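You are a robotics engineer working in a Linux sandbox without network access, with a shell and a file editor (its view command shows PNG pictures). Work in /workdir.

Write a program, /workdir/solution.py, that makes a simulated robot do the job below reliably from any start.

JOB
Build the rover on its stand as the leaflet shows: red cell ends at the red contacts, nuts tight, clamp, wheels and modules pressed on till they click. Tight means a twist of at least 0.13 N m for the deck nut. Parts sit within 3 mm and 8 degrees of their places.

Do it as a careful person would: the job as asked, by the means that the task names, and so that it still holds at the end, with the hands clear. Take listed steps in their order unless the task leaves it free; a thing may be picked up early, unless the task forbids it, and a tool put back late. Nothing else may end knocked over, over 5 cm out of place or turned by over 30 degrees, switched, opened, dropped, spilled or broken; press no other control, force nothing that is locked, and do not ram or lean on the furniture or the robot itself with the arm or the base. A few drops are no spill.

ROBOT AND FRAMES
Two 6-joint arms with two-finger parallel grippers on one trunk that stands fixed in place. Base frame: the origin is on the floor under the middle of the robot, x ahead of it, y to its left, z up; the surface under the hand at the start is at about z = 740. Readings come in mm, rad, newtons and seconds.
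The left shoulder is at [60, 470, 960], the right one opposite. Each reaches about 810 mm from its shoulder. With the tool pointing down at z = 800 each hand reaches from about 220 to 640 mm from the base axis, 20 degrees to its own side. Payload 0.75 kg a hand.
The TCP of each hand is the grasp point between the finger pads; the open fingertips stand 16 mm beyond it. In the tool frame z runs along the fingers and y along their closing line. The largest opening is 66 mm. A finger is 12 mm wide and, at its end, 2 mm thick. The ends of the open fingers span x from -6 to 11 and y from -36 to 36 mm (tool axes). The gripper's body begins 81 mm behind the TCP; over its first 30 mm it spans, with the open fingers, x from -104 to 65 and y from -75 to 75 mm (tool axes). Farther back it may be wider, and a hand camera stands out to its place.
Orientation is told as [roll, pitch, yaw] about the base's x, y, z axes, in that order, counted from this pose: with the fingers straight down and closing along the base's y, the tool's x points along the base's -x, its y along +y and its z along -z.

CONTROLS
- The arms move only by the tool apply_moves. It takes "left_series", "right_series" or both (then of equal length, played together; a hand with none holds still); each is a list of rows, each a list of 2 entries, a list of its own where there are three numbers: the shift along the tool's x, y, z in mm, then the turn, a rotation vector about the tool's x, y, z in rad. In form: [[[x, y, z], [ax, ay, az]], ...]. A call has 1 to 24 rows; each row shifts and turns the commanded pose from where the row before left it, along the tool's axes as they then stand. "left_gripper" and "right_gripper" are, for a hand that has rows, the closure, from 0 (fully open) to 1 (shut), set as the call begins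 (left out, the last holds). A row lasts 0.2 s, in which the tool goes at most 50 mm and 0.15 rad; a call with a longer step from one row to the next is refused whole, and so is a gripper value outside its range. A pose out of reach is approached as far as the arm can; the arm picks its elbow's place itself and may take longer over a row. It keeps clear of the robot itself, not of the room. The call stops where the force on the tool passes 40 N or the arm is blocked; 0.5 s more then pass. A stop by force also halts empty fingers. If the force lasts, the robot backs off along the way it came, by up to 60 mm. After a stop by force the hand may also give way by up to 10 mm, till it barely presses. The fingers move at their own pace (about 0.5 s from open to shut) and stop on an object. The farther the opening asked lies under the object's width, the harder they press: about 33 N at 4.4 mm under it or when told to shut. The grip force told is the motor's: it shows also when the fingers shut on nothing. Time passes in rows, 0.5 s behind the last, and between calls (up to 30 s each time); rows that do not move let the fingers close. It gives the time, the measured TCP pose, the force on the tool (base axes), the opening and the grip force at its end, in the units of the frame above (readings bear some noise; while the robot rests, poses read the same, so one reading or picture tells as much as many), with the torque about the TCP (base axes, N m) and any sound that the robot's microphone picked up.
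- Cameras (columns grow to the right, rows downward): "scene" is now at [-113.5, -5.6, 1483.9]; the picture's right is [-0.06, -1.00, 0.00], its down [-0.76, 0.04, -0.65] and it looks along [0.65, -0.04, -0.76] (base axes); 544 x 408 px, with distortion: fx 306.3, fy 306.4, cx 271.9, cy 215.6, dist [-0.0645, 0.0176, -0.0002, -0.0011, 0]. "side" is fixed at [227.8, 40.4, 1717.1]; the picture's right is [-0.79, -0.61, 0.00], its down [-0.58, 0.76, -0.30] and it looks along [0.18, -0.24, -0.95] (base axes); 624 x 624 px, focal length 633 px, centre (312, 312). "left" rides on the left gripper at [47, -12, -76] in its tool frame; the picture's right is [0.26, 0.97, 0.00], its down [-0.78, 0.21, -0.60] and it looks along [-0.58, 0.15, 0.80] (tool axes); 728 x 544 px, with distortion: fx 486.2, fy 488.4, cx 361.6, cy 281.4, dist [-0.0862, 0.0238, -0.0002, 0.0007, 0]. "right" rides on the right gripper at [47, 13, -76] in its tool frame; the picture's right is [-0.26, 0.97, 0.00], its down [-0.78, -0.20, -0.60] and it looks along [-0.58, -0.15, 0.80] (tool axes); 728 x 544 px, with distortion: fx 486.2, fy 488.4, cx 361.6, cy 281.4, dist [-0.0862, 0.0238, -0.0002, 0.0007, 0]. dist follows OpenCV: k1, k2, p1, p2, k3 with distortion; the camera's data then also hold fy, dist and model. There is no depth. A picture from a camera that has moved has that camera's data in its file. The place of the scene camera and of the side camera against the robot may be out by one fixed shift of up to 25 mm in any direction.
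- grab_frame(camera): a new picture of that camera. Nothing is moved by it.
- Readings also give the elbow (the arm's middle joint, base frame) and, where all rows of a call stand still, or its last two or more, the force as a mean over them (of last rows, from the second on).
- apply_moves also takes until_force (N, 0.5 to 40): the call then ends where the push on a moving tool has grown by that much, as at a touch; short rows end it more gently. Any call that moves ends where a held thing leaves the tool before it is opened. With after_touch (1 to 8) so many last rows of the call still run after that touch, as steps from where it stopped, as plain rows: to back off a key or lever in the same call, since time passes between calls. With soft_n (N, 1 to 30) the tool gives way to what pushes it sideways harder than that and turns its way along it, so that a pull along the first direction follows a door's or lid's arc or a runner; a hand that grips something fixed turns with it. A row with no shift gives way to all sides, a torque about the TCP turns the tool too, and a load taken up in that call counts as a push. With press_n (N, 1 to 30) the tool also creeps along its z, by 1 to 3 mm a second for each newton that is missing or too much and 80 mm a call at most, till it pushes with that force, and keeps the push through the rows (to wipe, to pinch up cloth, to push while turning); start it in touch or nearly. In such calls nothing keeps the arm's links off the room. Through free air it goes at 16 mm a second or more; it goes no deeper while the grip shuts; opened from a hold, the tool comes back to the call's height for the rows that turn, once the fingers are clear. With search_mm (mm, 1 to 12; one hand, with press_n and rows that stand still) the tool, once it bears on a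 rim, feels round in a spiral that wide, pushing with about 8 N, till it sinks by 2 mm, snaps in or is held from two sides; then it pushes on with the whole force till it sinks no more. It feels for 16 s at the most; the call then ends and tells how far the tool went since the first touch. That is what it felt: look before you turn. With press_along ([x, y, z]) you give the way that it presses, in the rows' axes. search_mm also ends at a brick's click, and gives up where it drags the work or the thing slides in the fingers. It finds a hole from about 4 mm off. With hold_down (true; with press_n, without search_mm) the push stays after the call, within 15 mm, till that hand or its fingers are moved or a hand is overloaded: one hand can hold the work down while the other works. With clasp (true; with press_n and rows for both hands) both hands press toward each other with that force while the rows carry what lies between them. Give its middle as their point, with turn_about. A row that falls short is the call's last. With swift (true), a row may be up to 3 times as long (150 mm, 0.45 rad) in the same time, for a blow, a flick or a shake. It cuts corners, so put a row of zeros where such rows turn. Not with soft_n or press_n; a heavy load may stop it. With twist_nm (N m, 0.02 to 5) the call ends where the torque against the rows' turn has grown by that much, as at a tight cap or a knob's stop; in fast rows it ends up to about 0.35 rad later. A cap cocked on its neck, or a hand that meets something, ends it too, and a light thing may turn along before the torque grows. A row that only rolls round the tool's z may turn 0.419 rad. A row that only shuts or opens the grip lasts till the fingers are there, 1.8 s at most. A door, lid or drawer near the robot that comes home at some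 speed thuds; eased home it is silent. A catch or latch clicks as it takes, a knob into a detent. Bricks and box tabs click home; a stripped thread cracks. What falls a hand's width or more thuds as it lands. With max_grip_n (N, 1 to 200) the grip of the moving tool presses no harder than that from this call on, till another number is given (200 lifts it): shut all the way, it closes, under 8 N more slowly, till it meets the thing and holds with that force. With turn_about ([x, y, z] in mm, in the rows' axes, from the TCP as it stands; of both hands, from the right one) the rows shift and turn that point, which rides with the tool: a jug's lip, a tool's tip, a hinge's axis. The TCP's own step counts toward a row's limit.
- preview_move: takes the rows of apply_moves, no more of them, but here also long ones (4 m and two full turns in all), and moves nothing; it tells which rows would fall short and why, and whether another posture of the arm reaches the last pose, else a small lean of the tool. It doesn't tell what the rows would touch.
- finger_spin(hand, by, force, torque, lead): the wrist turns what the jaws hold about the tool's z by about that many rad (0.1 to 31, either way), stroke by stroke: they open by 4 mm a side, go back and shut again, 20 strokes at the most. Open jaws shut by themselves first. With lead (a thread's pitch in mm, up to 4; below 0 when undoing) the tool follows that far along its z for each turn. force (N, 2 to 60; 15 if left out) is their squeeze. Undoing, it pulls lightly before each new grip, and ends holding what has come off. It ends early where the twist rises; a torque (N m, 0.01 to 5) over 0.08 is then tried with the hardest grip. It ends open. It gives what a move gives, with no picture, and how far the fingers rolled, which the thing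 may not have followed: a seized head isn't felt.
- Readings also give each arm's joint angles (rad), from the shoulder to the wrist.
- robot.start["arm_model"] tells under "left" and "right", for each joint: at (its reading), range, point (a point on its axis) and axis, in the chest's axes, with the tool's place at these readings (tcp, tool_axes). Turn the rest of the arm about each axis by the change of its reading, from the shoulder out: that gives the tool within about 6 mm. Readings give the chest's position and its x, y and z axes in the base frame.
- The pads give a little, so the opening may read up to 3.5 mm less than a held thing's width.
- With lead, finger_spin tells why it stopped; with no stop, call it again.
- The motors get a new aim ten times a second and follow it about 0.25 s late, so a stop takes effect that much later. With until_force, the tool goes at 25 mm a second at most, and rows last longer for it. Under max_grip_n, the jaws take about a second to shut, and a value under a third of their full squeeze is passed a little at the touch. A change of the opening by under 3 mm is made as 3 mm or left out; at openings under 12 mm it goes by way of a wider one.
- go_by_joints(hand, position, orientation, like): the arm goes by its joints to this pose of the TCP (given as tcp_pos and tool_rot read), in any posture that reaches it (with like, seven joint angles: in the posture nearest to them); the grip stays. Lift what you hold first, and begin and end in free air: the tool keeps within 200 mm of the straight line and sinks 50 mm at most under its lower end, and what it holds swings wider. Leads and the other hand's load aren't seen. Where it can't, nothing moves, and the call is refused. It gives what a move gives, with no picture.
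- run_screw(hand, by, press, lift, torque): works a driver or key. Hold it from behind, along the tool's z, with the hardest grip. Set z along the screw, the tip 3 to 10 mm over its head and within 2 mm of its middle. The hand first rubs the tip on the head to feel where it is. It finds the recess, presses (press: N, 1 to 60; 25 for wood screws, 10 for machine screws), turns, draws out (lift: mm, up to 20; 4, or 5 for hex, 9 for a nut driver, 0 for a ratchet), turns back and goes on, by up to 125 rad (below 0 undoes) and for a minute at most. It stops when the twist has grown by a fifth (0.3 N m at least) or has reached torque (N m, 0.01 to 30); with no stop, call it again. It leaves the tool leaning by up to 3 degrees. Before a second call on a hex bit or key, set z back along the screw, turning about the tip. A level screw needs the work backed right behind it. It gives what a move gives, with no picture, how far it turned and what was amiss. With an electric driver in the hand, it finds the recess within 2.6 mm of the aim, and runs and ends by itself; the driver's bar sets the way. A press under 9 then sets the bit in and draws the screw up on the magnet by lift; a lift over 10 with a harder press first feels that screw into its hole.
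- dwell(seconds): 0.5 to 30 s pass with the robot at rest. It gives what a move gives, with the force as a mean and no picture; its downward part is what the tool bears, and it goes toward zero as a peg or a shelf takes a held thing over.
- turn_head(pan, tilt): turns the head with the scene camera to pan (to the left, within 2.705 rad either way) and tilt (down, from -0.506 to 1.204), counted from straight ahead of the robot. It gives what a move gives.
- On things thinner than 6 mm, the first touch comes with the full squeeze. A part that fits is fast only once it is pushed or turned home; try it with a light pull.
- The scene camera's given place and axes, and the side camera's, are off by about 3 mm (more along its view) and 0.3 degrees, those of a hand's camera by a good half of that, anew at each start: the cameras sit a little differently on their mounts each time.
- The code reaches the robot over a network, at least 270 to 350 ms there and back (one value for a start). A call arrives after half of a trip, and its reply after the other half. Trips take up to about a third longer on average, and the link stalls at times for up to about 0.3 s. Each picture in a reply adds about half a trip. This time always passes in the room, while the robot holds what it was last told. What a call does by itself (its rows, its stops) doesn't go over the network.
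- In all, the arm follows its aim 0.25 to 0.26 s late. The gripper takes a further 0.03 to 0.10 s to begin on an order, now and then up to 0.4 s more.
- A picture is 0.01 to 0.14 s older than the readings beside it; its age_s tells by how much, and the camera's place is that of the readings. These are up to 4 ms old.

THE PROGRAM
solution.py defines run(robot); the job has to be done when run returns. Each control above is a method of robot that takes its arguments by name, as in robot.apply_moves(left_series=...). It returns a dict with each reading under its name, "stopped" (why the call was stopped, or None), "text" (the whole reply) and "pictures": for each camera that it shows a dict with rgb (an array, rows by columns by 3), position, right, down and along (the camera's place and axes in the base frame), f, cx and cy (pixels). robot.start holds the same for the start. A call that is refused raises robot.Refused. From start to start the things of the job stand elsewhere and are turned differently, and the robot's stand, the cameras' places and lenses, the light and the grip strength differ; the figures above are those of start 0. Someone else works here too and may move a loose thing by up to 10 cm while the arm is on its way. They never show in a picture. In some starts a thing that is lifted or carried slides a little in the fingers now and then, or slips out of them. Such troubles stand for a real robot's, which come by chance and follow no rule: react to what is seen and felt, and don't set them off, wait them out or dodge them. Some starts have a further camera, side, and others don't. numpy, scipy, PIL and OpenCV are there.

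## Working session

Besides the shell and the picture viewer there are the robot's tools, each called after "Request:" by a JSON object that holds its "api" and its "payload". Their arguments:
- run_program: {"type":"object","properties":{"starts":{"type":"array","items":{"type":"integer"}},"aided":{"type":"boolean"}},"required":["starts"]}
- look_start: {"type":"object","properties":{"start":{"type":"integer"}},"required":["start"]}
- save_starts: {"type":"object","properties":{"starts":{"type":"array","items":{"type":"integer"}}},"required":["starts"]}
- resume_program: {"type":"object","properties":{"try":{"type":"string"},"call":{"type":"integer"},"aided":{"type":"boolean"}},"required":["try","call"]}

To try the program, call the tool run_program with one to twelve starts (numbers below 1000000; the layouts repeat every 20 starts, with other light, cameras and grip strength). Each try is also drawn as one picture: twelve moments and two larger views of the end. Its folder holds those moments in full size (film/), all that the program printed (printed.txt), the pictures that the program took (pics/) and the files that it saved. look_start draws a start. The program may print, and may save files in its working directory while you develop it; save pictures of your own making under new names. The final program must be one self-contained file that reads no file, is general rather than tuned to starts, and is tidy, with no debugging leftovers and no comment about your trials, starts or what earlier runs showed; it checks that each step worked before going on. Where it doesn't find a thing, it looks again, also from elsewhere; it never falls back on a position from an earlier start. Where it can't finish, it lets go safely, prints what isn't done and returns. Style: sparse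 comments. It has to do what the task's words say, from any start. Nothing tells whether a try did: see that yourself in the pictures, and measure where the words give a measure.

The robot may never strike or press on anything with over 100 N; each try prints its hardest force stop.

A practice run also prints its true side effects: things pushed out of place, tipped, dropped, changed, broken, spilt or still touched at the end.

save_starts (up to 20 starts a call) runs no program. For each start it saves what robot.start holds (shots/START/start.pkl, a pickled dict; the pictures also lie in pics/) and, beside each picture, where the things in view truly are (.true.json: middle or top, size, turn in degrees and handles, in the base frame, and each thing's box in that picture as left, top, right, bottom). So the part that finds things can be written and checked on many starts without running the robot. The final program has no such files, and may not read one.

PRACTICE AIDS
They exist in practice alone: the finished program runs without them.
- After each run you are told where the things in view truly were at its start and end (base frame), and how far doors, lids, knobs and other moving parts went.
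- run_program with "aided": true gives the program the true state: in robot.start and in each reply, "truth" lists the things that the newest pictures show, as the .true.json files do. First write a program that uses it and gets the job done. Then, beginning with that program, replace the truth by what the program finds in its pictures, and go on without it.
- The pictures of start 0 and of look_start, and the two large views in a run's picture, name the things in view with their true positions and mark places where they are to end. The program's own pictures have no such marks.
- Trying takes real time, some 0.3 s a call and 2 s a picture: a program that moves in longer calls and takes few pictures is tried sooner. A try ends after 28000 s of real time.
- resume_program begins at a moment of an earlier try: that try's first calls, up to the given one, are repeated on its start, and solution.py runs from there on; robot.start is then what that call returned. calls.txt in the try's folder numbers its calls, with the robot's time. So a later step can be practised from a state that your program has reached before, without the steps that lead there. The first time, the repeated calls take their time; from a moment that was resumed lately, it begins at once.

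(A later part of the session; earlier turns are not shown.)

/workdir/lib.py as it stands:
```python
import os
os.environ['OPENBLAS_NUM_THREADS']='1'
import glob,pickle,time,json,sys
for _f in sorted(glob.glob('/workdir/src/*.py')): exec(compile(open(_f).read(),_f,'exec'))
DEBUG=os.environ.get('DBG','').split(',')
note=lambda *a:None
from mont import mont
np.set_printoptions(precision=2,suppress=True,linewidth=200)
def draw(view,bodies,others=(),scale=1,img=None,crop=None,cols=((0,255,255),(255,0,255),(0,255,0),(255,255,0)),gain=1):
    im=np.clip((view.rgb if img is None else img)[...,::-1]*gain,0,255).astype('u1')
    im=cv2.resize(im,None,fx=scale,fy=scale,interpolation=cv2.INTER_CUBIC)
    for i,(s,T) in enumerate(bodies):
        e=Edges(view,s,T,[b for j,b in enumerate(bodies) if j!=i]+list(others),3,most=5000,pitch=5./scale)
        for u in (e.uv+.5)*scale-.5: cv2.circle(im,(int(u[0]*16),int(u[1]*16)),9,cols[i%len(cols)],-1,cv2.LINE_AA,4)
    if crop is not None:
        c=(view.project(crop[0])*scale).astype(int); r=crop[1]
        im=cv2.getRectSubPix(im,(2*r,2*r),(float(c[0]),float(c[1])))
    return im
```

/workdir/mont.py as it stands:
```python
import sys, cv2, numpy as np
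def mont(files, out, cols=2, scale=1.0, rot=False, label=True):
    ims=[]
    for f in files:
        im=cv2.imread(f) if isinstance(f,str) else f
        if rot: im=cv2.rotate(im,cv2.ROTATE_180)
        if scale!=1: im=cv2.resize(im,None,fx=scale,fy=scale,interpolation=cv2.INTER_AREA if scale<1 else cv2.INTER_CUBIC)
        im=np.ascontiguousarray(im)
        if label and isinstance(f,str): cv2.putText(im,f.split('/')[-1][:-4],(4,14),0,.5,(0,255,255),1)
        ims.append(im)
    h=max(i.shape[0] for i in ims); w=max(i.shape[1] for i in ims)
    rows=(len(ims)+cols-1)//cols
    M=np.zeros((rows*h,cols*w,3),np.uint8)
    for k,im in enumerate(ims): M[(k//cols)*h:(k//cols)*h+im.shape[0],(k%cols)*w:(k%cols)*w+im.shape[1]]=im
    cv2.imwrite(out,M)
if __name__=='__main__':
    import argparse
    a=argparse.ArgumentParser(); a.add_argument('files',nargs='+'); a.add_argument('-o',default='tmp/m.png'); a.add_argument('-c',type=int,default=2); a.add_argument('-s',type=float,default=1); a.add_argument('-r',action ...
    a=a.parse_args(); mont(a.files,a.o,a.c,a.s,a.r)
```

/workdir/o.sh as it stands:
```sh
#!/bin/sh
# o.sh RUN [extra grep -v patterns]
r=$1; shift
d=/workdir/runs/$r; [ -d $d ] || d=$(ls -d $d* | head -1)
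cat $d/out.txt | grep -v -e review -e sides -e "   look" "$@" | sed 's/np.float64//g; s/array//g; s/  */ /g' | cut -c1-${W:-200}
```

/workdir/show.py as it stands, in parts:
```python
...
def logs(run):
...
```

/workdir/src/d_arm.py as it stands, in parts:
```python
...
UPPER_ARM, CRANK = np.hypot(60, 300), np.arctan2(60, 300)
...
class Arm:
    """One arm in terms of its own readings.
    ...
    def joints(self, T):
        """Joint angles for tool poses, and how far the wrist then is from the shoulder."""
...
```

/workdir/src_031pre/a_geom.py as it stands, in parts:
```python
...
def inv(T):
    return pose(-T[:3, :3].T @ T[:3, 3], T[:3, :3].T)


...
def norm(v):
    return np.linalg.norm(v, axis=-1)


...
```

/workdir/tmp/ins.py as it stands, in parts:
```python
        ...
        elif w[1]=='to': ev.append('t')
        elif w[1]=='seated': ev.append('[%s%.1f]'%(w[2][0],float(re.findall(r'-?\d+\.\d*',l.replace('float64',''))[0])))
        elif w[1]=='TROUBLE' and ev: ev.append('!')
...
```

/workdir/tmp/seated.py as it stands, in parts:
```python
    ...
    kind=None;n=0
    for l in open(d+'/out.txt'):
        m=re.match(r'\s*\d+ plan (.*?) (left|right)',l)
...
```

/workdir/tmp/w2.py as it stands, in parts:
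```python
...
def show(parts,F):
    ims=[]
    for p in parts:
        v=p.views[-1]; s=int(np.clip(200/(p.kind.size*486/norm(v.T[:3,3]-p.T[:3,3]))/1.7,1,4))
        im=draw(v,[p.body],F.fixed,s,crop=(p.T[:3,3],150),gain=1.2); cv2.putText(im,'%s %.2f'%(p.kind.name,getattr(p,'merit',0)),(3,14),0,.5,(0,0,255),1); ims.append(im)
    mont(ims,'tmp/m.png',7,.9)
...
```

```bash
cd /workdir && W=150 ./o.sh 034_start202 | awk '$1>=1345 && $1<=1480' | head -150
```

```text
1345 >> apply_moves None ['heard: snap']
1345 to -0.3 13.7 0.47 [1.14 0.77 0. ] [ 4.6 5. 17.8]
1346 seated True ((0.7548526187513289), ([1.01, 0.52, 0. ])) [-0.4 0. 3.6]
1350 inspect (344, (0.59), ([ 0.13, 0.04, 0.08, 1.07, -0.6 , 1.96])) (353, (0.57), ([ 0.09, 0.03, 0.16, 3.32, -0.09, 3.66]))
1350 DONE controller
1350 == saved 16 call 1350 real 2222 cpu 159
1350 plan driver left True ((4.663177583819049), 0) 0.0 [ 0. -0.64 -0.77] [-0.01 -0.64 -0.77] [-9.14 33.6 74. ] [ 0. 12.17 5.87]
1362 at grasp [-0.28 0.26 -0.39 0. 0. 0. ] [-1.3 0.8 0.8]
1363 width 25.2 26
1366 load 166 0.56 0.61 [ 1.13 -0.03 -0.05 -0.37 0.62 0.17] [ 1.43 -0.1 -0.6 -0.91 -1.88 0.58]
1368 to 10.9 0.0 11.94 [1.43 0.18 0. ] [-5.5 4.5 0.4]
1369 load 167 0.55 0.61 [ 1.14 -0.03 -0.05 -0.41 0.47 0.36] [ 1.45 -0.11 -0.62 -1.16 -1.73 1.09]
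1370 to 8.4 0.0 12.83 [ 2.03 -0.36 0. ] [-6.4 4.8 0.7]
1371 to 6.1 0.0 4.77 [ 1.02 -0.27 0. ] [-5.8 5. -0.1]
1372 to 3.9 0.0 4.82 [ 0.56 -0.26 0. ] [-1. 0.8 0.2]
1373 to 1.4 0.0 3.67 [ 1.52 -1.16 0. ] [ 4.9 -3.2 4. ]
1374 to 1.7 0.0 3.71 [ 1.31 -0.89 0. ] [-3.9 2. 1. ]
1375 to 2.2 0.7 3.67 [ 1.37 -0.81 0. ] [ 1. -0.7 0.7]
1376 to 2.2 1.4 3.94 [-0.09 0.15 0. ] [-5.7 3.9 -0.3]
1377 to 2.4 2.1 2.58 [-0.21 0.05 0. ] [ 6.1 -3.8 5.8]
1378 to 1.1 2.1 2.55 [-0.32 0.1 0. ] [-1.3 1.2 2.5]
1379 to 1.1 2.1 2.65 [-0.42 -0.83 0. ] [-7.4 7.7 2.6]
1380 to 1.2 2.1 2.80 [-0.15 -1.26 0. ] [-0.7 0.3 2.7]
1381 load 165 0.56 0.61 [ 1.13 -0.01 -0.03 -0.33 0.88 0.31] [ 1.43 -0.09 -0.55 -0.68 -0.16 0.76]
1382 to 1.6 2.1 0.95 [-1.37 -0.43 0. ] [ 4.7 -3.8 2.3]
1383 to -0.3 0.0 4.26 [-0.97 -1.58 0. ] [-6.2 4.6 0.7]
1384 to 1.3 4.6 0.96 [-0.58 -0.41 0. ] [ 1.9 -2.8 6. ]
1385 to -0.3 4.6 0.92 [-0.52 -0.49 0. ] [-2.8 1.7 5.2]
1386 to -0.3 9.1 0.59 [-0.31 -0.45 0. ] [ 0.3 -0.3 12.1]
1387 to -0.4 13.7 0.59 [-0.3 -0.49 0. ] [-0.2 -0.4 13.8]
1388 to -0.4 18.3 0.49 [-0.38 -0.23 0. ] [ 2.2 -1.6 19. ]
1389 to -0.5 22.9 0.19 [-0.31 -0.18 0. ] [ 5.5 -5.7 23.7]
1390 to -0.8 22.9 0.17 [-0.3 -0.16 0. ] [ 4.6 -5.5 24.5]
1391 to -0.8 27.4 0.13 [-0.41 0.03 0. ] [ 3.7 -5.1 25.3]
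1392 to -0.9 32.0 -0.07 [-0.24 0.06 0. ] [ 4.6 -3.8 35.6]
1394 load 166 0.54 0.59 [ 1.14 -0.02 -0.04 -0.25 0.91 0.19] [ 1.44 -0.09 -0.61 -0.66 -0.85 0.73]
1394 seated False ((1.4690559852144105), ([ 0.22, -0.49, 0. ])) [-7.7 6.8 1.1]
1395 to -0.3 0.0 0.75 [-0.42 -1.36 0. ] [-1.1 2.6 6.1]
1396 to -0.3 0.0 0.82 [-0.54 -1.28 0. ] [-6.9 6.4 3.7]
1397 to -0.3 4.6 0.87 [-0.56 -0.98 0. ] [-7.2 5.1 4.6]
1398 to -0.3 9.1 0.65 [-0.31 -1.03 0. ] [ 3. -2.3 11.9]
1399 to -0.4 13.7 0.55 [-0.26 -0.85 0. ] [-3.5 3.5 13.9]
1400 to -0.4 18.3 0.45 [-0.11 -0.62 0. ] [ 3.3 -4.6 18.8]
1401 to -0.5 22.9 0.40 [-0.19 -0.45 0. ] [-2. -0.9 20.8]
1402 to -0.6 27.4 0.31 [-0.29 -0.2 0. ] [-0.9 -1.6 23.3]
1403 to -0.7 32.0 0.02 [-0.22 -0.37 0. ] [ 5.5 -6.6 31.5]
1404 to -1.0 36.6 0.32 [-0.68 -0.01 0. ] [-1.2 -3.6 30.3]
1405 >> apply_moves stopped in row 4 (left hand): the force on the tool passed its limit at 41 N (the readings are from after the stop); the commanded
1407 load 166 0.53 0.59 [ 1.13 -0.03 -0.04 -0.03 0.3 -0.15] [ 1.45 -0.1 -0.61 0.03 -0.46 -0.09]
1407 seated False ((9.612945828462536), ([ 2.18, -2.18, 0. ])) [-3.1 3. -1.1]
1409 load 167 0.53 0.59 [ 1.15 -0.03 -0.05 -0.18 1.29 0.06] [ 1.47 -0.11 -0.65 -0.34 -0.47 -0.11]
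1410 to 8.4 0.0 13.06 [ 0.77 -2.2 0. ] [ 6.9 -5.6 -1.3]
1411 to 6.1 0.0 11.47 [ 1.37 -0.96 0. ] [ 2.3 -2.2 0.3]
1412 to 3.9 0.0 5.91 [1.06 0.31 0. ] [ 2. -1.5 -0.1]
1413 to 1.4 0.0 5.06 [1.25 0.08 0. ] [ 2.6 -3.2 0.1]
1414 to 3.1 0.0 4.97 [1.3 0.08 0. ] [-0.1 -1.1 0.2]
1415 to 3.5 0.7 15.00 [ 2.35 -2.57 0. ] [-6.3 4.4 0.3]
1416 to 13.5 1.4 18.43 [ 2.24 -0.5 0. ] [-2.9 1.2 -1. ]
1417 to 16.9 2.1 12.15 [-2.22 1.58 0. ] [ 9.4 -5.9 -1.8]
1418 to 10.6 2.1 21.45 [ 3.3 -2.21 0. ] [-7.3 6.3 0.2]
1419 to 19.9 2.1 14.78 [-1.47 1.05 0. ] [ 3.8 -4.3 -2.7]
1420 to 13.3 2.1 24.80 [ 3.71 -3.32 0. ] [-5.5 5.1 0. ]
1421 to 23.3 2.1 18.04 [-0.02 2.73 0. ] [ 7.3 -5.7 -3. ]
1422 to 16.5 2.1 27.19 [ 3.69 -1.39 0. ] [-7.3 5. 0.1]
1423 load 166 0.56 0.62 [ 1.15 -0.04 -0.04 -0.11 0.78 -0.02] [ 1.45 -0.1 -0.59 -0.24 -0.72 -0.31]
1424 to 26.4 2.1 22.22 [-3.26 -0.01 0. ] [ 8. -6.7 -2.3]
1425 to 20.7 2.1 23.45 [-0.34 -0.65 0. ] [ 7.7 -5.7 -1.5]
1426 to 21.9 2.1 32.88 [ 6.69 -0.71 0. ] [-7.1 5.1 1.3]
1427 to 31.4 2.1 26.48 [-2.36 3.69 0. ] [ 8.4 -6.2 -1.2]
1428 to 25.0 2.1 35.94 [ 3.58 -1.19 0. ] [-5.8 4.3 1.3]
1429 to 34.4 2.1 41.75 [-0.02 -3.46 0. ] [0.8 0.1 0.4]
1430 to 40.2 2.1 46.35 [5.36 1.67 0. ] [-0.6 0.7 0.8]
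1431 to 44.8 2.1 40.64 [-3.47 0.42 0. ] [ 8.4 -6.8 -1. ]
1432 to 39.1 2.1 43.62 [2.85 1.85 0. ] [ 5.9 -5.1 -0.4]
1433 load 167 0.61 0.65 [ 1.13 -0.04 -0.04 -0.15 -0.09 -0.08] [ 1.41 -0.09 -0.53 -0.16 -1.9 -0.48]
1434 to 42.7 2.1 52.70 [ 0.57 -4.04 0. ] [-6.7 4.8 -0.7]
1435 to 51.2 2.1 46.64 [0.13 5.18 0. ] [ 7. -5.9 -1.6]
1436 to 45.1 2.1 48.57 [0.69 1.27 0. ] [ 1.2 -1.5 2.2]
1437 to 47.1 2.1 55.40 [-1.03 -3.62 0. ] [-6.1 5.1 -0.6]
1438 to 53.9 2.1 63.23 [6.52 1.53 0. ] [-6.4 5. 0.5]
1439 to 61.7 2.1 57.79 [-3.67 1.57 0. ] [ 8.5 -7.1 -2.1]
1440 to 56.3 2.1 66.45 [4.56 1.31 0. ] [-6.1 5.4 0.3]
1441 to 64.9 2.1 72.82 [-0.29 -3.54 0. ] [-5.8 4.3 -0.1]
1442 load 166 0.57 0.63 [ 1.16 -0.02 -0.07 -0.07 1.32 -0.19] [ 1.48 -0.09 -0.65 0.07 -0.27 -0.87]
1444 load 164 0.59 0.65 [ 1.16 -0.03 -0.01 -0.01 1.52 -0.14] [ 1.44 -0.09 -0.5 0.11 1.3 -0.52]
1446 to 8.4 0.0 17.08 [ 2.21 -1.24 0. ] [-3.4 3.1 0.7]
1447 to 6.1 0.0 7.66 [ 1.92 -0.26 0. ] [ 0.1 -1.5 -0.3]
1448 to 3.9 0.0 8.80 [ 2.88 -1.32 0. ] [-6.3 5. 0. ]
1449 to 1.4 0.0 3.56 [ 1.71 -1.56 0. ] [-2.8 2.3 5.7]
1450 to 1.6 0.0 3.60 [ 1.33 -1.3 0. ] [-2.1 1. 3. ]
1451 to 2.1 0.7 3.54 [ 1.18 -0.72 0. ] [ 6.3 -4.8 5. ]
1452 to 2.0 1.4 3.74 [ 0.9 -0.57 0. ] [-7. 6.2 1.2]
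1453 to 2.2 2.1 0.87 [-1.59 -0.37 0. ] [ 9. -6.8 0.6]
1454 to -0.3 0.0 1.00 [-1.54 -0.49 0. ] [-2. 0.1 -0.8]
1455 to -0.3 4.6 0.90 [-1.23 -0.38 0. ] [-5.2 2. -0.3]
1456 to -0.3 9.1 0.50 [-1.2 -0.43 0. ] [-5.2 6. 11.6]
1457 to -0.5 9.1 0.36 [-1.12 -0.47 0. ] [ 1.8 -0.2 12.5]
1458 to -0.6 13.7 0.27 [-0.94 -0.43 0. ] [-6.3 6.5 17. ]
1459 to -0.7 18.3 0.23 [-0.97 -0.3 0. ] [ 1.7 -3.7 16.9]
1460 to -0.8 22.9 0.10 [-0.97 -0.13 0. ] [ 4. -3.4 21.8]
1461 to -0.9 27.4 0.05 [-1.16 0.19 0. ] [ 1.2 -3.6 20.6]
1462 to -1.0 32.0 -0.11 [-0.97 0.05 0. ] [ 3. -5.3 28. ]
1463 to -1.1 36.6 -0.20 [-0.92 0.12 0. ] [-5. 1.3 32.7]
1466 load 168 0.57 0.61 [ 1.16 -0.03 -0.02 -0.03 1.35 -0.21] [ 1.44 -0.09 -0.52 0.36 1.07 -0.84]
1466 seated False ((3.1751536478136444), ([ 0.84, -0.76, 0. ])) [ 1.5 -1. 0.3]
1467 to 0.2 0.0 1.18 [-0.53 -1.2 0. ] [ 5.8 -5.2 0.2]
1468 to -0.3 0.0 1.32 [-0.63 -1.26 0. ] [-4. 2.2 -0.7]
1469 to -0.3 4.6 3.69 [ 2.1 -1.75 0. ] [ 1.7 -0.3 8.4]
1470 to 0.7 9.1 3.55 [ 2.07 -1.58 0. ] [ 1.3 -0.4 11. ]
1471 to 0.5 13.7 3.56 [ 1.1 -0.23 0. ] [ 7.3 -7. 10.5]
1472 to 0.6 18.3 0.35 [-0.82 -0.2 0. ] [-2.5 3.4 21.2]
1473 to -0.7 18.3 0.34 [-0.7 -0.17 0. ] [-6.9 7. 20.6]
1474 to -0.7 22.9 0.26 [-0.59 -0.17 0. ] [-7.1 5.8 24.4]
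1475 to -0.7 27.4 -0.18 [-0.34 -0.01 0. ] [ 1.3 -0.9 29.9]
1476 to -1.2 32.0 -0.31 [-0.44 0.16 0. ] [-1.5 0.3 32.4]
1478 load 165 0.52 0.59 [ 1.16 -0.02 -0.06 -0.05 4.22 -0.01] [ 1.51 -0.09 -0.59 0.2 10.42 -0.71]
1478 seated False ((1.5124776335418915), ([ 0.35, -0.28, 0. ])) [ 1.6 -1.6 -0.3]
```

```bash
cd /workdir && W=150 ./o.sh 034_start202 | awk '$1>=1478 && $1<=1495'; cat > tmp/q1.py <<'E'
from lib import *
import show,sys
run=sys.argv[1]; a,b=int(sys.argv[2]),int(sys.argv[3])
for l in show.logs(run):
    if a<=l['call']<=b:
        arm=Arm(None,1 if l['hand']=='left' else -1)
        q,far=arm.joints(inv(l['base'])@l['tool'])
        print(l['call'],l['hand'],q,'bent %.2f'%(q[2]-CRANK),far)
E
./py tmp/q1.py 034_start202 1350 1490; sed -n 137,172p src/e_kit.py; cat show.py
```

```text
1478 load 165 0.52 0.59 [ 1.16 -0.02 -0.06 -0.05 4.22 -0.01] [ 1.51 -0.09 -0.59 0.2 10.42 -0.71]
1478 seated False ((1.5124776335418915), ([ 0.35, -0.28, 0. ])) [ 1.6 -1.6 -0.3]
1482 inspect (223, (0.5), ([-0.11, -0.42, 0.53, -7.04, 3.76, -1.14])) (219, (0.63), ([ 0.07, 0.22, 2.22, 0.32, 8.11, -8.32]))
BODY = Kind('chassis', CHASSIS, BLUE, [EZ], [((*at, 33), EX, 4.7) for at in STUDS[2:]])
MOTOR = Kind('motor', Shape(box((-26, 14), (-10, 10), (-11, 11), YELLOW) + rod((0, 0), (-17.3, -8), 4.9, YELLOW, 'y')
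                            + rod((0, 0), (-27.8, -16), 3, WHITE, 'y'),
                            rod((0, 0), (-42.3, -26), 9.9, STEEL, 'x') + rod((0, 0), (-46.2, -42.3), 9.9, DARK, 'x'), 1.2),
             YELLOW, [EZ, -EZ, -EY], [((x, 0, z), EY, 20) for x in (-12, -2) for z in (-7.5, -5, 0, 5, 7.5)]
             + [((-18, 0, 0), EZ, 22)])
WHEEL = Kind('wheel', Shape(rod((0, 0), (-8, 8), 25.9, DARK) + disc((0, 0), 8, 20, CREAM) + disc((0, 0), -8, 20, CREAM)
                            + disc((0, 0), 8.05, 4, GREY) + disc((0, 0), -8.05, 7, (235, 130, 85)), bevel=1.5),
             DARK, [EX, EZ, -EZ], [((0, 0, 0), EY, 51.5)], round_=True)
CELL = Kind('cell', Shape(rod((0, 0), (-32.3, 21), 9, ORANGE) + rod((0, 0), (21, 32.3), 9, RED)
                          + disc((0, 0), 32.3, 4.2, STEEL) + disc((0, 0), -32.3, 6.9, STEEL)),
            ORANGE, [EX, EZ, -EZ], [((0, 0, z), EY, 18) for z in (0, -8, 8)], round_=True)
CLAMP = Kind('clamp', Shape(plate((-7.05, 7.05), (-49.1, 49.1), (-5, 5), 3.4, CREAM)
                            + sum([disc((0, 12 * s), 5 * t, 2.9, DARK) for s in BOTH for t in BOTH], [])),
             CREAM, [EZ, EX], [((0, y, 0), EX, 14.1) for y in (0, -14, 14)] + [((0, 0, 0), EZ, 10)],
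             [rx(PI), ry(PI), rz(PI)], weak=[((0, 34 * s, 0), EX, 14.1) for s in BOTH])
SPACER = Kind('spacer', Shape(rod((0, 0), (-17, 17), 6.5, BRASS) + sum([disc((0, 0), 17 * s, 3.3, (45, 30, 8)) for s in BOTH], [])),
              BRASS, [EZ, EX], [((0, 0, z), EY, 13) for z in (4, 10)], [rx(PI)], True)
NUT = Kind('nut', Shape(rod((0, 0), (-4.1, 4.1), 10.9, DARK) + rod((0, 0), (-8, -4.1), 6.5, DARK)
                        + sum([disc((0, 0), z, 2.8, (42, 32, 12)) for z in (-8, 4.1)], []), bevel=1.),
           DARK, [EZ, -EZ, EX], [((0, 0, z), EY, 21.8) for z in (0, 2)], round_=True)
DECK = Kind('deck', Shape(deck_solids()), BOARD, [EZ], [((-1, 0, 13), rz(a)[:, 0], 15.8) for a in np.arange(12) * PI / 12])
CONTROLLER = Kind('controller', Shape(
    module_solids(14, 26, 11.5, 25, 21, PURPLE) + box((-3.7, 3.7), (17, 25), (0, 3.2), STEEL)
    + box((-6.4, 6.4), (-24, -14.2), (0, 2.5), STEEL) + box(around(0, 4.4), around(2, 4.4), (0, 1), CHIP, PI / 4)),
    PURPLE, [EZ, -EZ, EX, -EX], [((0, 0, -3.5), EX, 28), ((0, 0, -1), EY, 52)])
DRIVER = Kind('driver', Shape(module_solids(13, 14, 10.5, 13, 9, RED) + box((-6.4, 6.4), (-2.5, 10.5), (0, 8.3), DARK)
                              + rod((0, -9), (0, 7), 2.9, WHITE)),
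              RED, [EZ, EX, -EX, EY, -EY, -EZ], [((0, 0, -3.5), EX, 26), ((0, 0, -1), EY, 28)])
SOUNDER = Kind('sounder', Shape(rod((0, 0), (-6, 6), 11, CREAM) + rod((0, 0), (-11.5, -5), 6.9, DARK)
                                + disc((0, 0), 6, 6, GOLD) + disc((0, 0), 6.05, 1.8, DARK), bevel=1.),
               CREAM, [EZ, EX, -EZ], [((0, 0, 0), EY, 22)], round_=True)
RANGE = Kind('range sensor', Shape(turned(plate((-11, 11), (-22.5, 22.5), (-1.6, 0), 1.8, SLATE), ry(PI / 2))
                                   + box((-7.4, .6), (-10, 10), (-25, -11), DARK)
                                   + sum([rod((13 * s, 0), (-11, -1.6), 8, STEEL, 'x') for s in BOTH], [])),
             SLATE, [EX, -EX, EZ], [((-.8, 0, 2), EY, 45)])
"""show.py RUN call... [-z zoom] [-r radius] [-n (no overlay too)] [-a at kind]"""
from lib import *
import argparse
KINDS={k.name:k for k in KIT}
def logs(run):
    d=sorted(glob.glob('/workdir/runs/%s*'%run))[0]; out={}
    with open(d+'/views.log','rb') as f:
        while True:
            try: r=pickle.load(f)
            except EOFError: break
            out[r['call']]=r
    pics=sorted(p for p in glob.glob(d+'/pics/*.png') if not os.path.basename(p).startswith('000') and ('left' in p or 'right' in p))
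    pics.sort(key=lambda p:int(os.path.basename(p).split('_')[0]))
    skip=max(range(len(pics)-len(out)+1),key=lambda k:(sum(r['hand'] in os.path.basename(p) for r,p in zip(out.values(),pics[k:])),k))
    for r,p in zip(out.values(),pics[skip:]): r['pic']=p
    return out
def view_of(r):
    j=json.load(open(r['pic'][:-4]+'.json')); j['rgb']=cv2.imread(r['pic'])[...,::-1]
    v=View(j); v.T=r['T']; v.raw=j['rgb']
    for hull, side in itertools.product(FINGER_HULLS, BOTH):
        P = (np.array(hull) + [0, r['width'] / 2, 0]) * [1, side, 1]
        P = (P[:, None, None] + (P[:, None] - P[:, None, None]) * np.linspace(0, 1, 8)[:, None]).reshape(-1, 3)
        o = cv2.convexHull(np.clip(v.pixel(apply(inv(r['mount']), P)), -9000, 9000).astype(np.int32))
        cv2.fillConvexPoly(v.free, o, 0); cv2.polylines(v.free, [o], True, 0, 14)
    return v
def bodies_of(r): return [(KINDS[n].shape,T) for n,T,_ in r['parts']]
def state(run,tag):
    import lib
    g=lib.__dict__
    if '_U' not in g:
        keep=g['note']; exec(open('/workdir/exp/dev.py').read(),g); g['note']=lambda *a:print(*a) if g.get('LOUD') else None
    u=g['_U'](open(sorted(glob.glob('/workdir/runs/%s*'%run))[0]+'/state_%s.pkl'%tag,'rb')); u.robot=None
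    g.setdefault('Worker',g['Builder']); w,S,n=u.load(); w.chassis.kind=BODY; w.finder.table=getattr(w,'_table',ORIGIN); w.seats=S
    return w,S,n
if __name__=='__main__':
    a=argparse.ArgumentParser(); a.add_argument('run'); a.add_argument('calls',type=int,nargs='+'); a.add_argument('-z',type=float,default=1); a.add_argument('-r',type=int,default=0)
    a.add_argument('-n',action='store_true'); a.add_argument('-p',action='store_true'); a.add_argument('-c',type=int,default=2); a.add_argument('-g',type=float,default=1); a.add_argument('-a',type=float,nargs=3); a=a.parse_args()
    L=logs(a.run); ims=[]
    for c in a.calls:
        r=L[c]; v=view_of(r); B=[(MAT,ORIGIN),(CHASSIS,r.get('chassis',ORIGIN))]+([(KINDS[r['load'][0]].shape,r['load'][1])] if r['load'] else [])
        B+=[b for b in bodies_of(r) if norm(v.project(b[1][:3,3])-v.middle)<600 and apply(inv(v.T),b[1][:3,3])[2]>30]
        crop=(np.array(a.a) if a.a else apply(r['tool'],[3,0,12]),a.r) if a.r else None
        if a.n or a.p: ims.append(draw(v,[],scale=a.z,img=v.raw,crop=crop,gain=a.g))
        if not a.p: ims.append(draw(v,B,scale=a.z,img=v.raw,crop=crop,gain=a.g,cols=[(0,255,255),(0,255,255),(255,0,255) if r['load'] else (0,255,0)]+[(0,255,0)]*30))
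    mont(ims,'/workdir/tmp/m.png',a.c,1)Traceback (most recent call last):
  File "/workdir/tmp/q1.py", line 5, in <module>
    if a<=l['call']<=b:
          ~^^^^^^^^
TypeError: 'int' object is not subscriptable
```

```bash
cd /workdir && sed -i 's/in show.logs(run):/in show.logs(run).values():/' tmp/q1.py && ./py tmp/q1.py 034_start202 1350 1520; W=150 ./o.sh 034_start202 | awk '$1>=1482 && $1<=1520'; ./py show.py 034_start202 1381 1394 1407 1478 -z 2 -r 300 -p -c 2
```

```text
1350 right [ 0.88  0.68  1.39 -0.8   0.76 -1.74] bent 1.20 500.56633258238065
1354 left [-0.41  0.45  1.99 -1.08  0.71 -1.14] bent 1.79 379.2527295594254
1356 left [-0.47  0.56  1.93 -1.17  0.66 -1.08] bent 1.73 391.96736670532215
1366 left [-0.71  1.06  0.63 -0.6   1.03 -2.07] bent 0.43 591.6972136049759
1369 left [-0.7   1.07  0.68 -0.61  0.98 -2.03] bent 0.48 588.3765074320917
1381 left [-0.71  1.09  0.67 -0.62  0.98 -2.02] bent 0.48 588.7675392083786
1394 left [-0.7   1.1   0.67 -0.63  0.98 -2.02] bent 0.48 588.8974032662547
1407 left [-0.71  1.09  0.66 -0.61  0.99 -2.03] bent 0.46 590.1367697395782
1409 left [-0.71  1.09  0.64 -0.6   1.   -2.04] bent 0.44 591.1541472514942
1423 left [-0.7   1.06  0.66 -0.61  1.   -2.05] bent 0.47 589.6134229492501
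1433 left [-0.7   1.02  0.68 -0.6   1.02 -2.06] bent 0.48 588.369203131017
1442 left [-0.71  1.01  0.61 -0.58  1.08 -2.12] bent 0.41 593.3111778155818
1444 left [-0.71  1.01  0.59 -0.57  1.1  -2.14] bent 0.39 594.5093757581897
1466 left [-0.71  1.09  0.67 -0.6   0.98 -2.04] bent 0.48 588.7519946106679
1478 left [-0.71  1.1   0.67 -0.61  0.99 -2.03] bent 0.47 589.3862582571127
1482 left [-0.67  0.94  0.86 -0.64  0.99 -1.97] bent 0.66 572.9946349115976
1488 right [ 1.1   0.6   1.57 -1.12  0.85 -1.3 ] bent 1.37 468.8250885594396
1490 right [ 1.04  0.69  1.5  -1.16  0.81 -1.3 ] bent 1.30 481.8566877923976
1509 right [ 1.06  0.67  1.53 -1.1   0.82 -1.35] bent 1.33 477.12613462182424
1518 right [0.02 0.74 1.22 0.19 1.04 2.44] bent 1.02 528.2265426188576
1520 right [0.06 0.84 1.14 0.13 1.04 2.49] bent 0.94 539.8683427289336
1482 inspect (223, (0.5), ([-0.11, -0.42, 0.53, -7.04, 3.76, -1.14])) (219, (0.63), ([ 0.07, 0.22, 2.22, 0.32, 8.11, -8.32]))
1497 at grasp [-0.19 1.07 -0.41 -0.01 0.01 0.01] [-0.7 -1.9 0.2]
1498 width 26.9 28
1499 to -0.5 0.0 0.53 [-0.09 0.6 0. ] [-0.6 0.3 -0.9]
1500 to -0.5 4.6 0.42 [-0.48 0.39 0. ] [-0.2 0.5 2.8]
1501 to -0.6 9.1 0.11 [-0.43 0.54 0. ] [-1.6 -0.9 8.4]
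1502 to -0.9 9.1 0.12 [-0.36 0.6 0. ] [-0.2 0.8 8.2]
1503 to -0.9 13.7 -0.02 [-0.29 0.66 0. ] [ 0.3 0.2 14.1]
1504 >> apply_moves None ['heard: snap']
1504 to -1.0 18.3 -1.01 [-0.39 0.62 0. ] [ 1.3 1.1 17.1]
1505 seated True ((-0.8841815719036461), ([-0.47, 0.35, 0. ])) [0.5 2.3 5.3]
1509 inspect (269, (0.66), ([ 0.18, -0.04, 0.13, 4.04, -0.18, -5.59])) (264, (0.65), ([ 0.09, -0.05, 0.27, 5.48, 1.11, -6.21]))
1509 DONE driver
1509 == saved 17 call 1509 real 2449 cpu 170
1509 plan sounder right True ((0.9719487138212868), 0) 0.0 [ 0.17 0.15 -0.97] [ 0.04 0.17 -0.98] [-10.26 -33.29 72. ] [ 5.51 0. 12.23]
1512 TROUBLE the right arm has not got where it was sent
1514 plan sounder right True ((0.9719487138212868), 0) 0.0 [ 0.17 0.15 -0.97] [ 0.04 0.17 -0.98] [-10.26 -33.29 72. ] [ 5.51 0. 12.23]
```

```bash
cd /workdir && cat > tmp/q2.py <<'E'
from lib import *
import show,sys,re
rows=[]
for d in sorted(glob.glob('/workdir/runs/034*')+glob.glob('/workdir/runs/030*')):
    L=show.logs(d.split('/')[-1]); calls=sorted(L)
    cur=None
    for l in open(d+'/out.txt'):
        w=l.split()
        if len(w)<3: continue
        if w[1]=='plan' and ('True' in l or 'False' in l):
            cur=dict(run=d[-12:],kind=w[2],start=int(w[0]),err=[],cost=float(re.findall(r'\d+\.\d+',l.replace('float64',''))[0])); rows.append(cur)
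        elif w[1]=='to' and cur is not None:
            n=re.findall(r'-?\d+\.\d*',l)
            try: want,f,h,a,b,c=map(float,n[:6])
            except ValueError: continue
            if len(cur['err'])==0:
                k=[c_ for c_ in calls if c_<=int(w[0])][-1]; r=L[k]; arm=Arm(None,1 if r['hand']=='left' else -1)
                q=arm.joints(inv(r['base'])@r['tool'])[0]; cur['bent']=q[2]-CRANK; cur['q5']=q[4]
            cur['err'].append((h-want,np.linalg.norm([a,b,c])))
rows=[r for r in rows if len(r['err'])>3]
for lo,hi in ((0,.5),(.5,.56),(.56,.62),(.62,.7),(.7,.8),(.8,1),(1,1.3),(1.3,3)):
    R=[r for r in rows if lo<=r['bent']<hi]
    if R: print(lo,hi,len(R),'steps %.1f'%np.mean([len(r['err']) for r in R]),'h rms %.2f'%np.sqrt(np.mean([r['err'][k][0]**2 for r in R for k in (0,1,2)])),'aside %.2f'%np.sqrt(np.mean([r['err'][k][1]**2 for r in R for k in (1,2)])),collections.Counter(r['kind'] for r in R).most_common(5))
for lo,hi in ((0,.3),(.3,.4),(.4,.5),(.5,.7),(.7,3)):
    R=[r for r in rows if lo<=r['q5']<hi]
    if R: print('q5',lo,hi,len(R),'steps %.1f'%np.mean([len(r['err']) for r in R]),'h rms %.2f'%np.sqrt(np.mean([r['err'][k][0]**2 for r in R for k in (0,1,2)])),'aside %.2f'%np.sqrt(np.mean([r['err'][k][1]**2 for r in R for k in (1,2)])))
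print([(r['run'],r['kind'],round(r['bent'],2),round(r['cost'],1),len(r['err'])) for r in rows if r['bent']<.6])
E
sed -i '1a import collections' tmp/q2.py; ./py tmp/q2.py
```

```text
0 0.5 7 steps 32.1 h rms 1.72 aside 1.03 [('motor', 2), ('spacer', 2), ('range', 1), ('controller', 1), ('driver', 1)]
0.5 0.56 5 steps 12.6 h rms 1.60 aside 1.10 [('spacer', 2), ('range', 1), ('clamp', 1), ('controller', 1)]
0.56 0.62 13 steps 15.5 h rms 1.05 aside 1.02 [('spacer', 5), ('deck', 2), ('range', 2), ('cell', 2), ('clamp', 1)]
0.62 0.7 21 steps 14.7 h rms 1.17 aside 0.87 [('clamp', 7), ('cell', 5), ('spacer', 5), ('motor', 2), ('deck', 1)]
0.7 0.8 53 steps 11.8 h rms 1.26 aside 1.09 [('motor', 17), ('spacer', 16), ('cell', 7), ('deck', 5), ('clamp', 5)]
0.8 1 132 steps 12.8 h rms 1.35 aside 1.47 [('nut', 30), ('spacer', 25), ('cell', 22), ('motor', 11), ('wheel', 10)]
1 1.3 143 steps 11.0 h rms 1.04 aside 1.31 [('nut', 46), ('wheel', 28), ('spacer', 20), ('motor', 16), ('cell', 7)]
1.3 3 43 steps 11.3 h rms 0.91 aside 1.38 [('spacer', 14), ('wheel', 8), ('nut', 6), ('sounder', 6), ('cell', 3)]
q5 0 0.3 1 steps 21.0 h rms 1.12 aside 1.32
q5 0.3 0.4 8 steps 16.0 h rms 1.06 aside 1.00
q5 0.4 0.5 8 steps 10.0 h rms 0.76 aside 0.85
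q5 0.5 0.7 20 steps 9.0 h rms 1.08 aside 1.17
q5 0.7 3 380 steps 12.5 h rms 1.21 aside 1.33
[('030_start100', 'deck', np.float64(0.58), 2.6, 12), ('030_start100', 'range', np.float64(0.51), 5.0, 13), ('030_start104', 'range', np.float64(0.56), 4.0, 11), ('030_start106', 'clamp', np.float64(0.54), 4.0, 25), ('030_start106', 'spacer', np.float64(0.57), 1.4, 11), ('030_start108', 'range', np.float64(0.43), 5.0, 14), ('030_start113', 'cell', np.float64(0.59), 4.7, 18), ('030_start113', 'spacer', np.float64(0.53), 2.5, 7), ('030_start113', 'controller', np.float64(0.43), 3.1, 18), ('030_start114', 'motor', np.float64(0.49), 4.2, 65), ('030_start114', 'motor', np.float64(0.49), 6.1, 13), ('030_start114', 'spacer', np.float64(0.45), 3.4, 8), ('034_start201', 'spacer', np.float64(0.59), 0.9, 12), ('034_start202', 'clamp', np.float64(0.58), 4.7, 14), ('034_start202', 'driver', np.float64(0.43), 4.7, 97), ('034_start210', 'spacer', np.float64(0.47), 4.4, 10), ('034_start216', 'spacer', np.float64(0.59), 1.1, 12), ('034_start217', 'range', np.float64(0.58), 3.9, 34), ('034_start218', 'spacer', np.float64(0.56), 1.2, 14), ('034_start219', 'cell', np.float64(0.57), 5.0, 16), ('034_start219', 'spacer', np.float64(0.56), 2.0, 6), ('034_start219', 'controller', np.float64(0.56), 3.9, 12)]
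```

```bash
cd /workdir && for s in 209 217 202; do W=220 ./o.sh 034_start$s | grep -B3 -A1 "has not got"; done; W=170 ./o.sh 034_start217 | awk '$1>=1279 && $1<=1360'
```

```text
735 plan nut right True ((0.3022757267985441), 0) 0.0 [-0.11 0.28 -0.95] [-0.17 -0.3 -0.94] [-73.02 -42.83 73.9 ] [ 6.52 0. 10.27]
746 at grasp [ 0.03 -0.17 -0.78 -0. -0. -0. ] [-2.1 -0.8 1.7]
747 width 20.7 21.8
750 TROUBLE the right arm has not got where it was sent
755 load 70 0.53 0.61 [-0.75 0.21 -0.06 -0.34 3.16 -0.12] [-1.15 0.1 0.39 -0.31 65.7 -0.15]
1116 DONE nut
1116 == saved 15 call 1116 real 1881 cpu 108
1116 plan controller left False ((5.236887728938999), 1) 0.0 [ 0.01 0.02 -1. ] [-0.06 -0.34 -0.94] [-105. 256. 13.5] [6.52 0. 7.27]
1118 TROUBLE the right arm has not got where it was sent
1120 plan controller left False ((5.239681144891602), 1) 0.0 [ 0.01 0.02 -1. ] [-0.06 -0.34 -0.94] [-105. 256. 13.5] [6.52 0. 7.27]
1122 TROUBLE the right arm has not got where it was sent
1124 plan controller left False ((5.239655827604224), 1) 0.0 [ 0.01 0.02 -1. ] [-0.06 -0.34 -0.94] [-105. 256. 13.5] [6.52 0. 7.27]
1509 DONE driver
1509 == saved 17 call 1509 real 2449 cpu 170
1509 plan sounder right True ((0.9719487138212868), 0) 0.0 [ 0.17 0.15 -0.97] [ 0.04 0.17 -0.98] [-10.26 -33.29 72. ] [ 5.51 0. 12.23]
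1512 TROUBLE the right arm has not got where it was sent
1514 plan sounder right True ((0.9719487138212868), 0) 0.0 [ 0.17 0.15 -0.97] [ 0.04 0.17 -0.98] [-10.26 -33.29 72. ] [ 5.51 0. 12.23]
1279 plan range sensor right True ((3.9227795229815294), 0) 0.0 [ 0.73 -0.27 -0.63] [-0.64 0. -0.77] [-58.19 0.44 85.5 ] [8.16 0. 7.54]
1290 at grasp [-0.05 0.02 0.89 0. -0. -0. ] [-1.8 -3.9 1.3]
1291 width 43.7 45
1295 load 188 0.35 0.60 [-1.26 0.06 -0.58 -0.02 -2.96 -0.25] [ -3.61 -0.1 3.43 1.26 -52.44 -0.72]
1297 to 12.4 0.0 12.50 [-0.4 0.65 0. ] [-7.2 -5. -0.4]
1298 load 199 0.54 0.54 [ 0.05 -0.02 -0. 0.12 2.75 0.09] [ 0.07 -0.02 -0.06 0.32 3.71 0.12]
1299 to 9.9 0.0 9.69 [0.93 1.18 0. ] [-7.1 -5.4 0.4]
1300 to 7.6 0.0 7.34 [2.26 1.51 0. ] [-7.2 -5.3 0.3]
1301 to 5.4 0.0 8.52 [2.12 1.81 0. ] [-6. -3.9 -0.4]
1302 to 2.9 0.0 7.42 [2.44 1.93 0. ] [-5.3 -3. 1.2]
1303 to 5.4 0.0 8.52 [3.06 2.2 0. ] [-6.6 -4. 0.6]
1304 to 7.0 0.7 9.94 [3.94 2.55 0. ] [-7.1 -4.9 -0.2]
1305 to 8.4 1.4 10.01 [3.96 2.51 0. ] [-2.1 -1.7 0.2]
1306 to 8.5 2.1 5.11 [-0.54 0.03 0. ] [ 9.9 4.5 -1.9]
1307 to 3.6 2.1 3.90 [0.14 0.8 0. ] [-0.5 -0.8 -1.6]
1308 to 2.4 2.1 3.98 [0.22 0.92 0. ] [-2.7 -0.2 -0.4]
1309 to 2.5 2.1 4.97 [ 3.05 -1.48 0. ] [-0.3 -0.4 -0.7]
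1310 to 3.5 2.1 7.53 [-0.3 4.74 0. ] [-3. -2.3 0.6]
1311 load 203 0.51 0.51 [ 0.07 0.08 -0.03 -0.16 0.33 -0.05] [ 0.24 0.13 -0.39 -1.1 1.82 -0.5 ]
1312 to 6.0 2.1 6.06 [ 1.44 -0.56 0. ] [ 5.4 4.2 -0.2]
1313 to 4.6 2.1 3.05 [-0.72 -0.73 0. ] [ 1.3 -0.4 -1.2]
1314 to 0.0 0.0 5.06 [1.7 1.55 0. ] [-4.8 -2.5 -1.1]
1315 to 2.1 4.7 5.21 [4.75 1.75 0. ] [2. 1.9 0. ]
1317 load 209 0.61 0.62 [ 0.14 0.15 -0.14 -0.22 1.06 -0.03] [ 0.35 0.17 -0.6 -1.3 2.88 -0.48]
1317 seated False ((10.808436337761343), ([6.7 , 3.04, 0. ])) [-3.2 -1.5 0. ]
1319 load 209 0.65 0.67 [ 0.16 0.16 -0.15 -0.17 2.7 -0.17] [ 0.37 0.19 -0.61 -1.15 4.9 -0.53]
1319 seated False ((17.526414158481877), ([9.13, 4.72, 0. ])) [-6.4 -5.4 1. ]
1321 load 208 0.66 0.68 [ 0.13 0.1 -0.09 -0.14 2.84 -0.13] [ 0.37 0.16 -0.61 -1.2 5.26 -0.68]
1322 to 9.9 0.0 7.54 [-0.97 -0.92 0. ] [ 8.4 5.2 -1.4]
1323 to 7.6 0.0 10.56 [1.5 1.53 0. ] [-6.1 -4.9 0.1]
1324 to 5.4 0.0 6.92 [-0.04 1.44 0. ] [-4.4 -3.8 0.5]
1325 to 2.9 0.0 4.05 [1.2 1.04 0. ] [ 5.3 3.8 -1.1]
1326 to 2.1 0.0 4.30 [1.42 0.81 0. ] [-0.2 0.4 -1.8]
1327 to 2.8 0.7 4.41 [1.54 0.96 0. ] [8. 4.3 0.5]
1328 to 2.9 1.4 4.34 [1.51 0.82 0. ] [8. 5. 0.3]
1329 to 2.8 2.1 3.76 [0.85 0.82 0. ] [9.2 4.1 1.1]
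1330 to 2.3 2.1 4.01 [ 1.28 -1.41 0. ] [-7.4 -4.9 2.5]
1331 to 2.5 2.1 4.72 [1.68 3.76 0. ] [9. 4.8 0.3]
1332 load 194 0.56 0.56 [ 0.08 0.09 0.04 -0.13 0.49 -0.04] [ 0.09 0.08 0.02 -0.5 0.82 -0.1 ]
1333 to 3.1 2.1 1.70 [-0.27 -0.81 0. ] [ 8.5 5.8 -1.9]
1334 to -0.3 0.0 2.14 [ 0.09 -0.53 0. ] [-3.1 -0.8 0. ]
1335 to -0.3 4.7 0.53 [0.09 0.04 0. ] [2.5 1.1 0.4]
1336 to -0.5 4.7 0.36 [0.11 0.02 0. ] [-11. -5.9 -1.4]
1337 to -0.6 9.4 -0.40 [0.79 0.12 0. ] [3.2 2.2 8.1]
1338 to -1.4 14.1 -0.67 [1.09 0.2 0. ] [-7. -4.1 16.7]
1339 >> apply_moves None ['heard: snap']
1339 to -1.7 18.8 -2.01 [1.25 0.18 0. ] [-10.2 -6.8 25. ]
1340 seated True ((-1.6460681212295043), ([1.06, 0.09, 0. ])) [-7.7 -3.7 3.8]
1344 inspect (232, (0.47), ([-0.04, 0.04, -0.12, -0.85, -0.57, -0.38])) (227, (0.48), ([ -0.37, 0.01, -1.09, -23.44, -5.81, 8.3 ]))
1344 DONE range sensor
1344 == saved 19 call 1344 real 2094 cpu 144
1344 offset 2.2787212255518217 centres [(-0.7588399556210896), (0.018847786756974082)]
```

```bash
cd /workdir && ls runs/034_start217 | head -50; grep -n "" runs/034_start217/calls.txt | sed -n 1114,1130p | cut -c1-400; sed -i 's/^import show,sys$/import show,sys/' tmp/q1.py; ./py tmp/q1.py 034_start217 1110 1132;  ./py tmp/q1.py 034_start209 735 760;
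```

```text
calls.txt
film
film.png
out.txt
pics
printed.txt
solution.py
state_0.pkl
state_1.pkl
state_10.pkl
state_11.pkl
state_12.pkl
state_13.pkl
state_14.pkl
state_15.pkl
state_16.pkl
state_17.pkl
state_18.pkl
state_19.pkl
state_2.pkl
state_3.pkl
state_4.pkl
state_5.pkl
state_6.pkl
state_7.pkl
state_8.pkl
state_9.pkl
state_s.pkl
views.log
1114:1114 2406.4 s grab_frame
1115:1115 2410.8 s apply_moves
1116:1116 2411.2 s grab_frame
1117:1117 2416.4 s apply_moves
1118:1118 2417.9 s apply_moves
1119:1119 2419.4 s apply_moves
1120:1120 2420.9 s apply_moves
1121:1121 2423.3 s apply_moves
1122:1122 2424.8 s apply_moves
1123:1123 2426.4 s apply_moves
1124:1124 2427.9 s apply_moves
1125:1125 2430.2 s apply_moves
1126:1126 2431.7 s apply_moves
1127:1127 2435.4 s apply_moves
1128:1128 2435.8 s grab_frame
1129:1129 2439.7 s apply_moves
1130:1130 2440.1 s grab_frame
1114 right [ 0.84  0.6   1.36  0.    1.18 -2.96] bent 1.16 506.9203406634579
1116 right [ 0.84  0.62  1.33 -0.    1.2  -0.71] bent 1.14 510.92177174845835
1128 left [-0.82  0.28  1.99  0.04  0.88  1.12] bent 1.79 378.74573875080273
1130 left [-0.8   0.36  2.01 -0.    0.77  1.16] bent 1.81 373.712439993453
735 right [ 0.8   0.68  1.32  0.03  1.81 -0.26] bent 1.12 512.8464688046593
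738 right [0.01 0.12 2.3  0.39 0.87 0.85] bent 2.10 302.11624848129765
740 right [0.04 0.22 2.33 0.47 0.73 0.78] bent 2.14 292.1308727168721
755 right [0.03 0.28 2.25 0.44 0.77 0.78] bent 2.05 313.9611948650964
```

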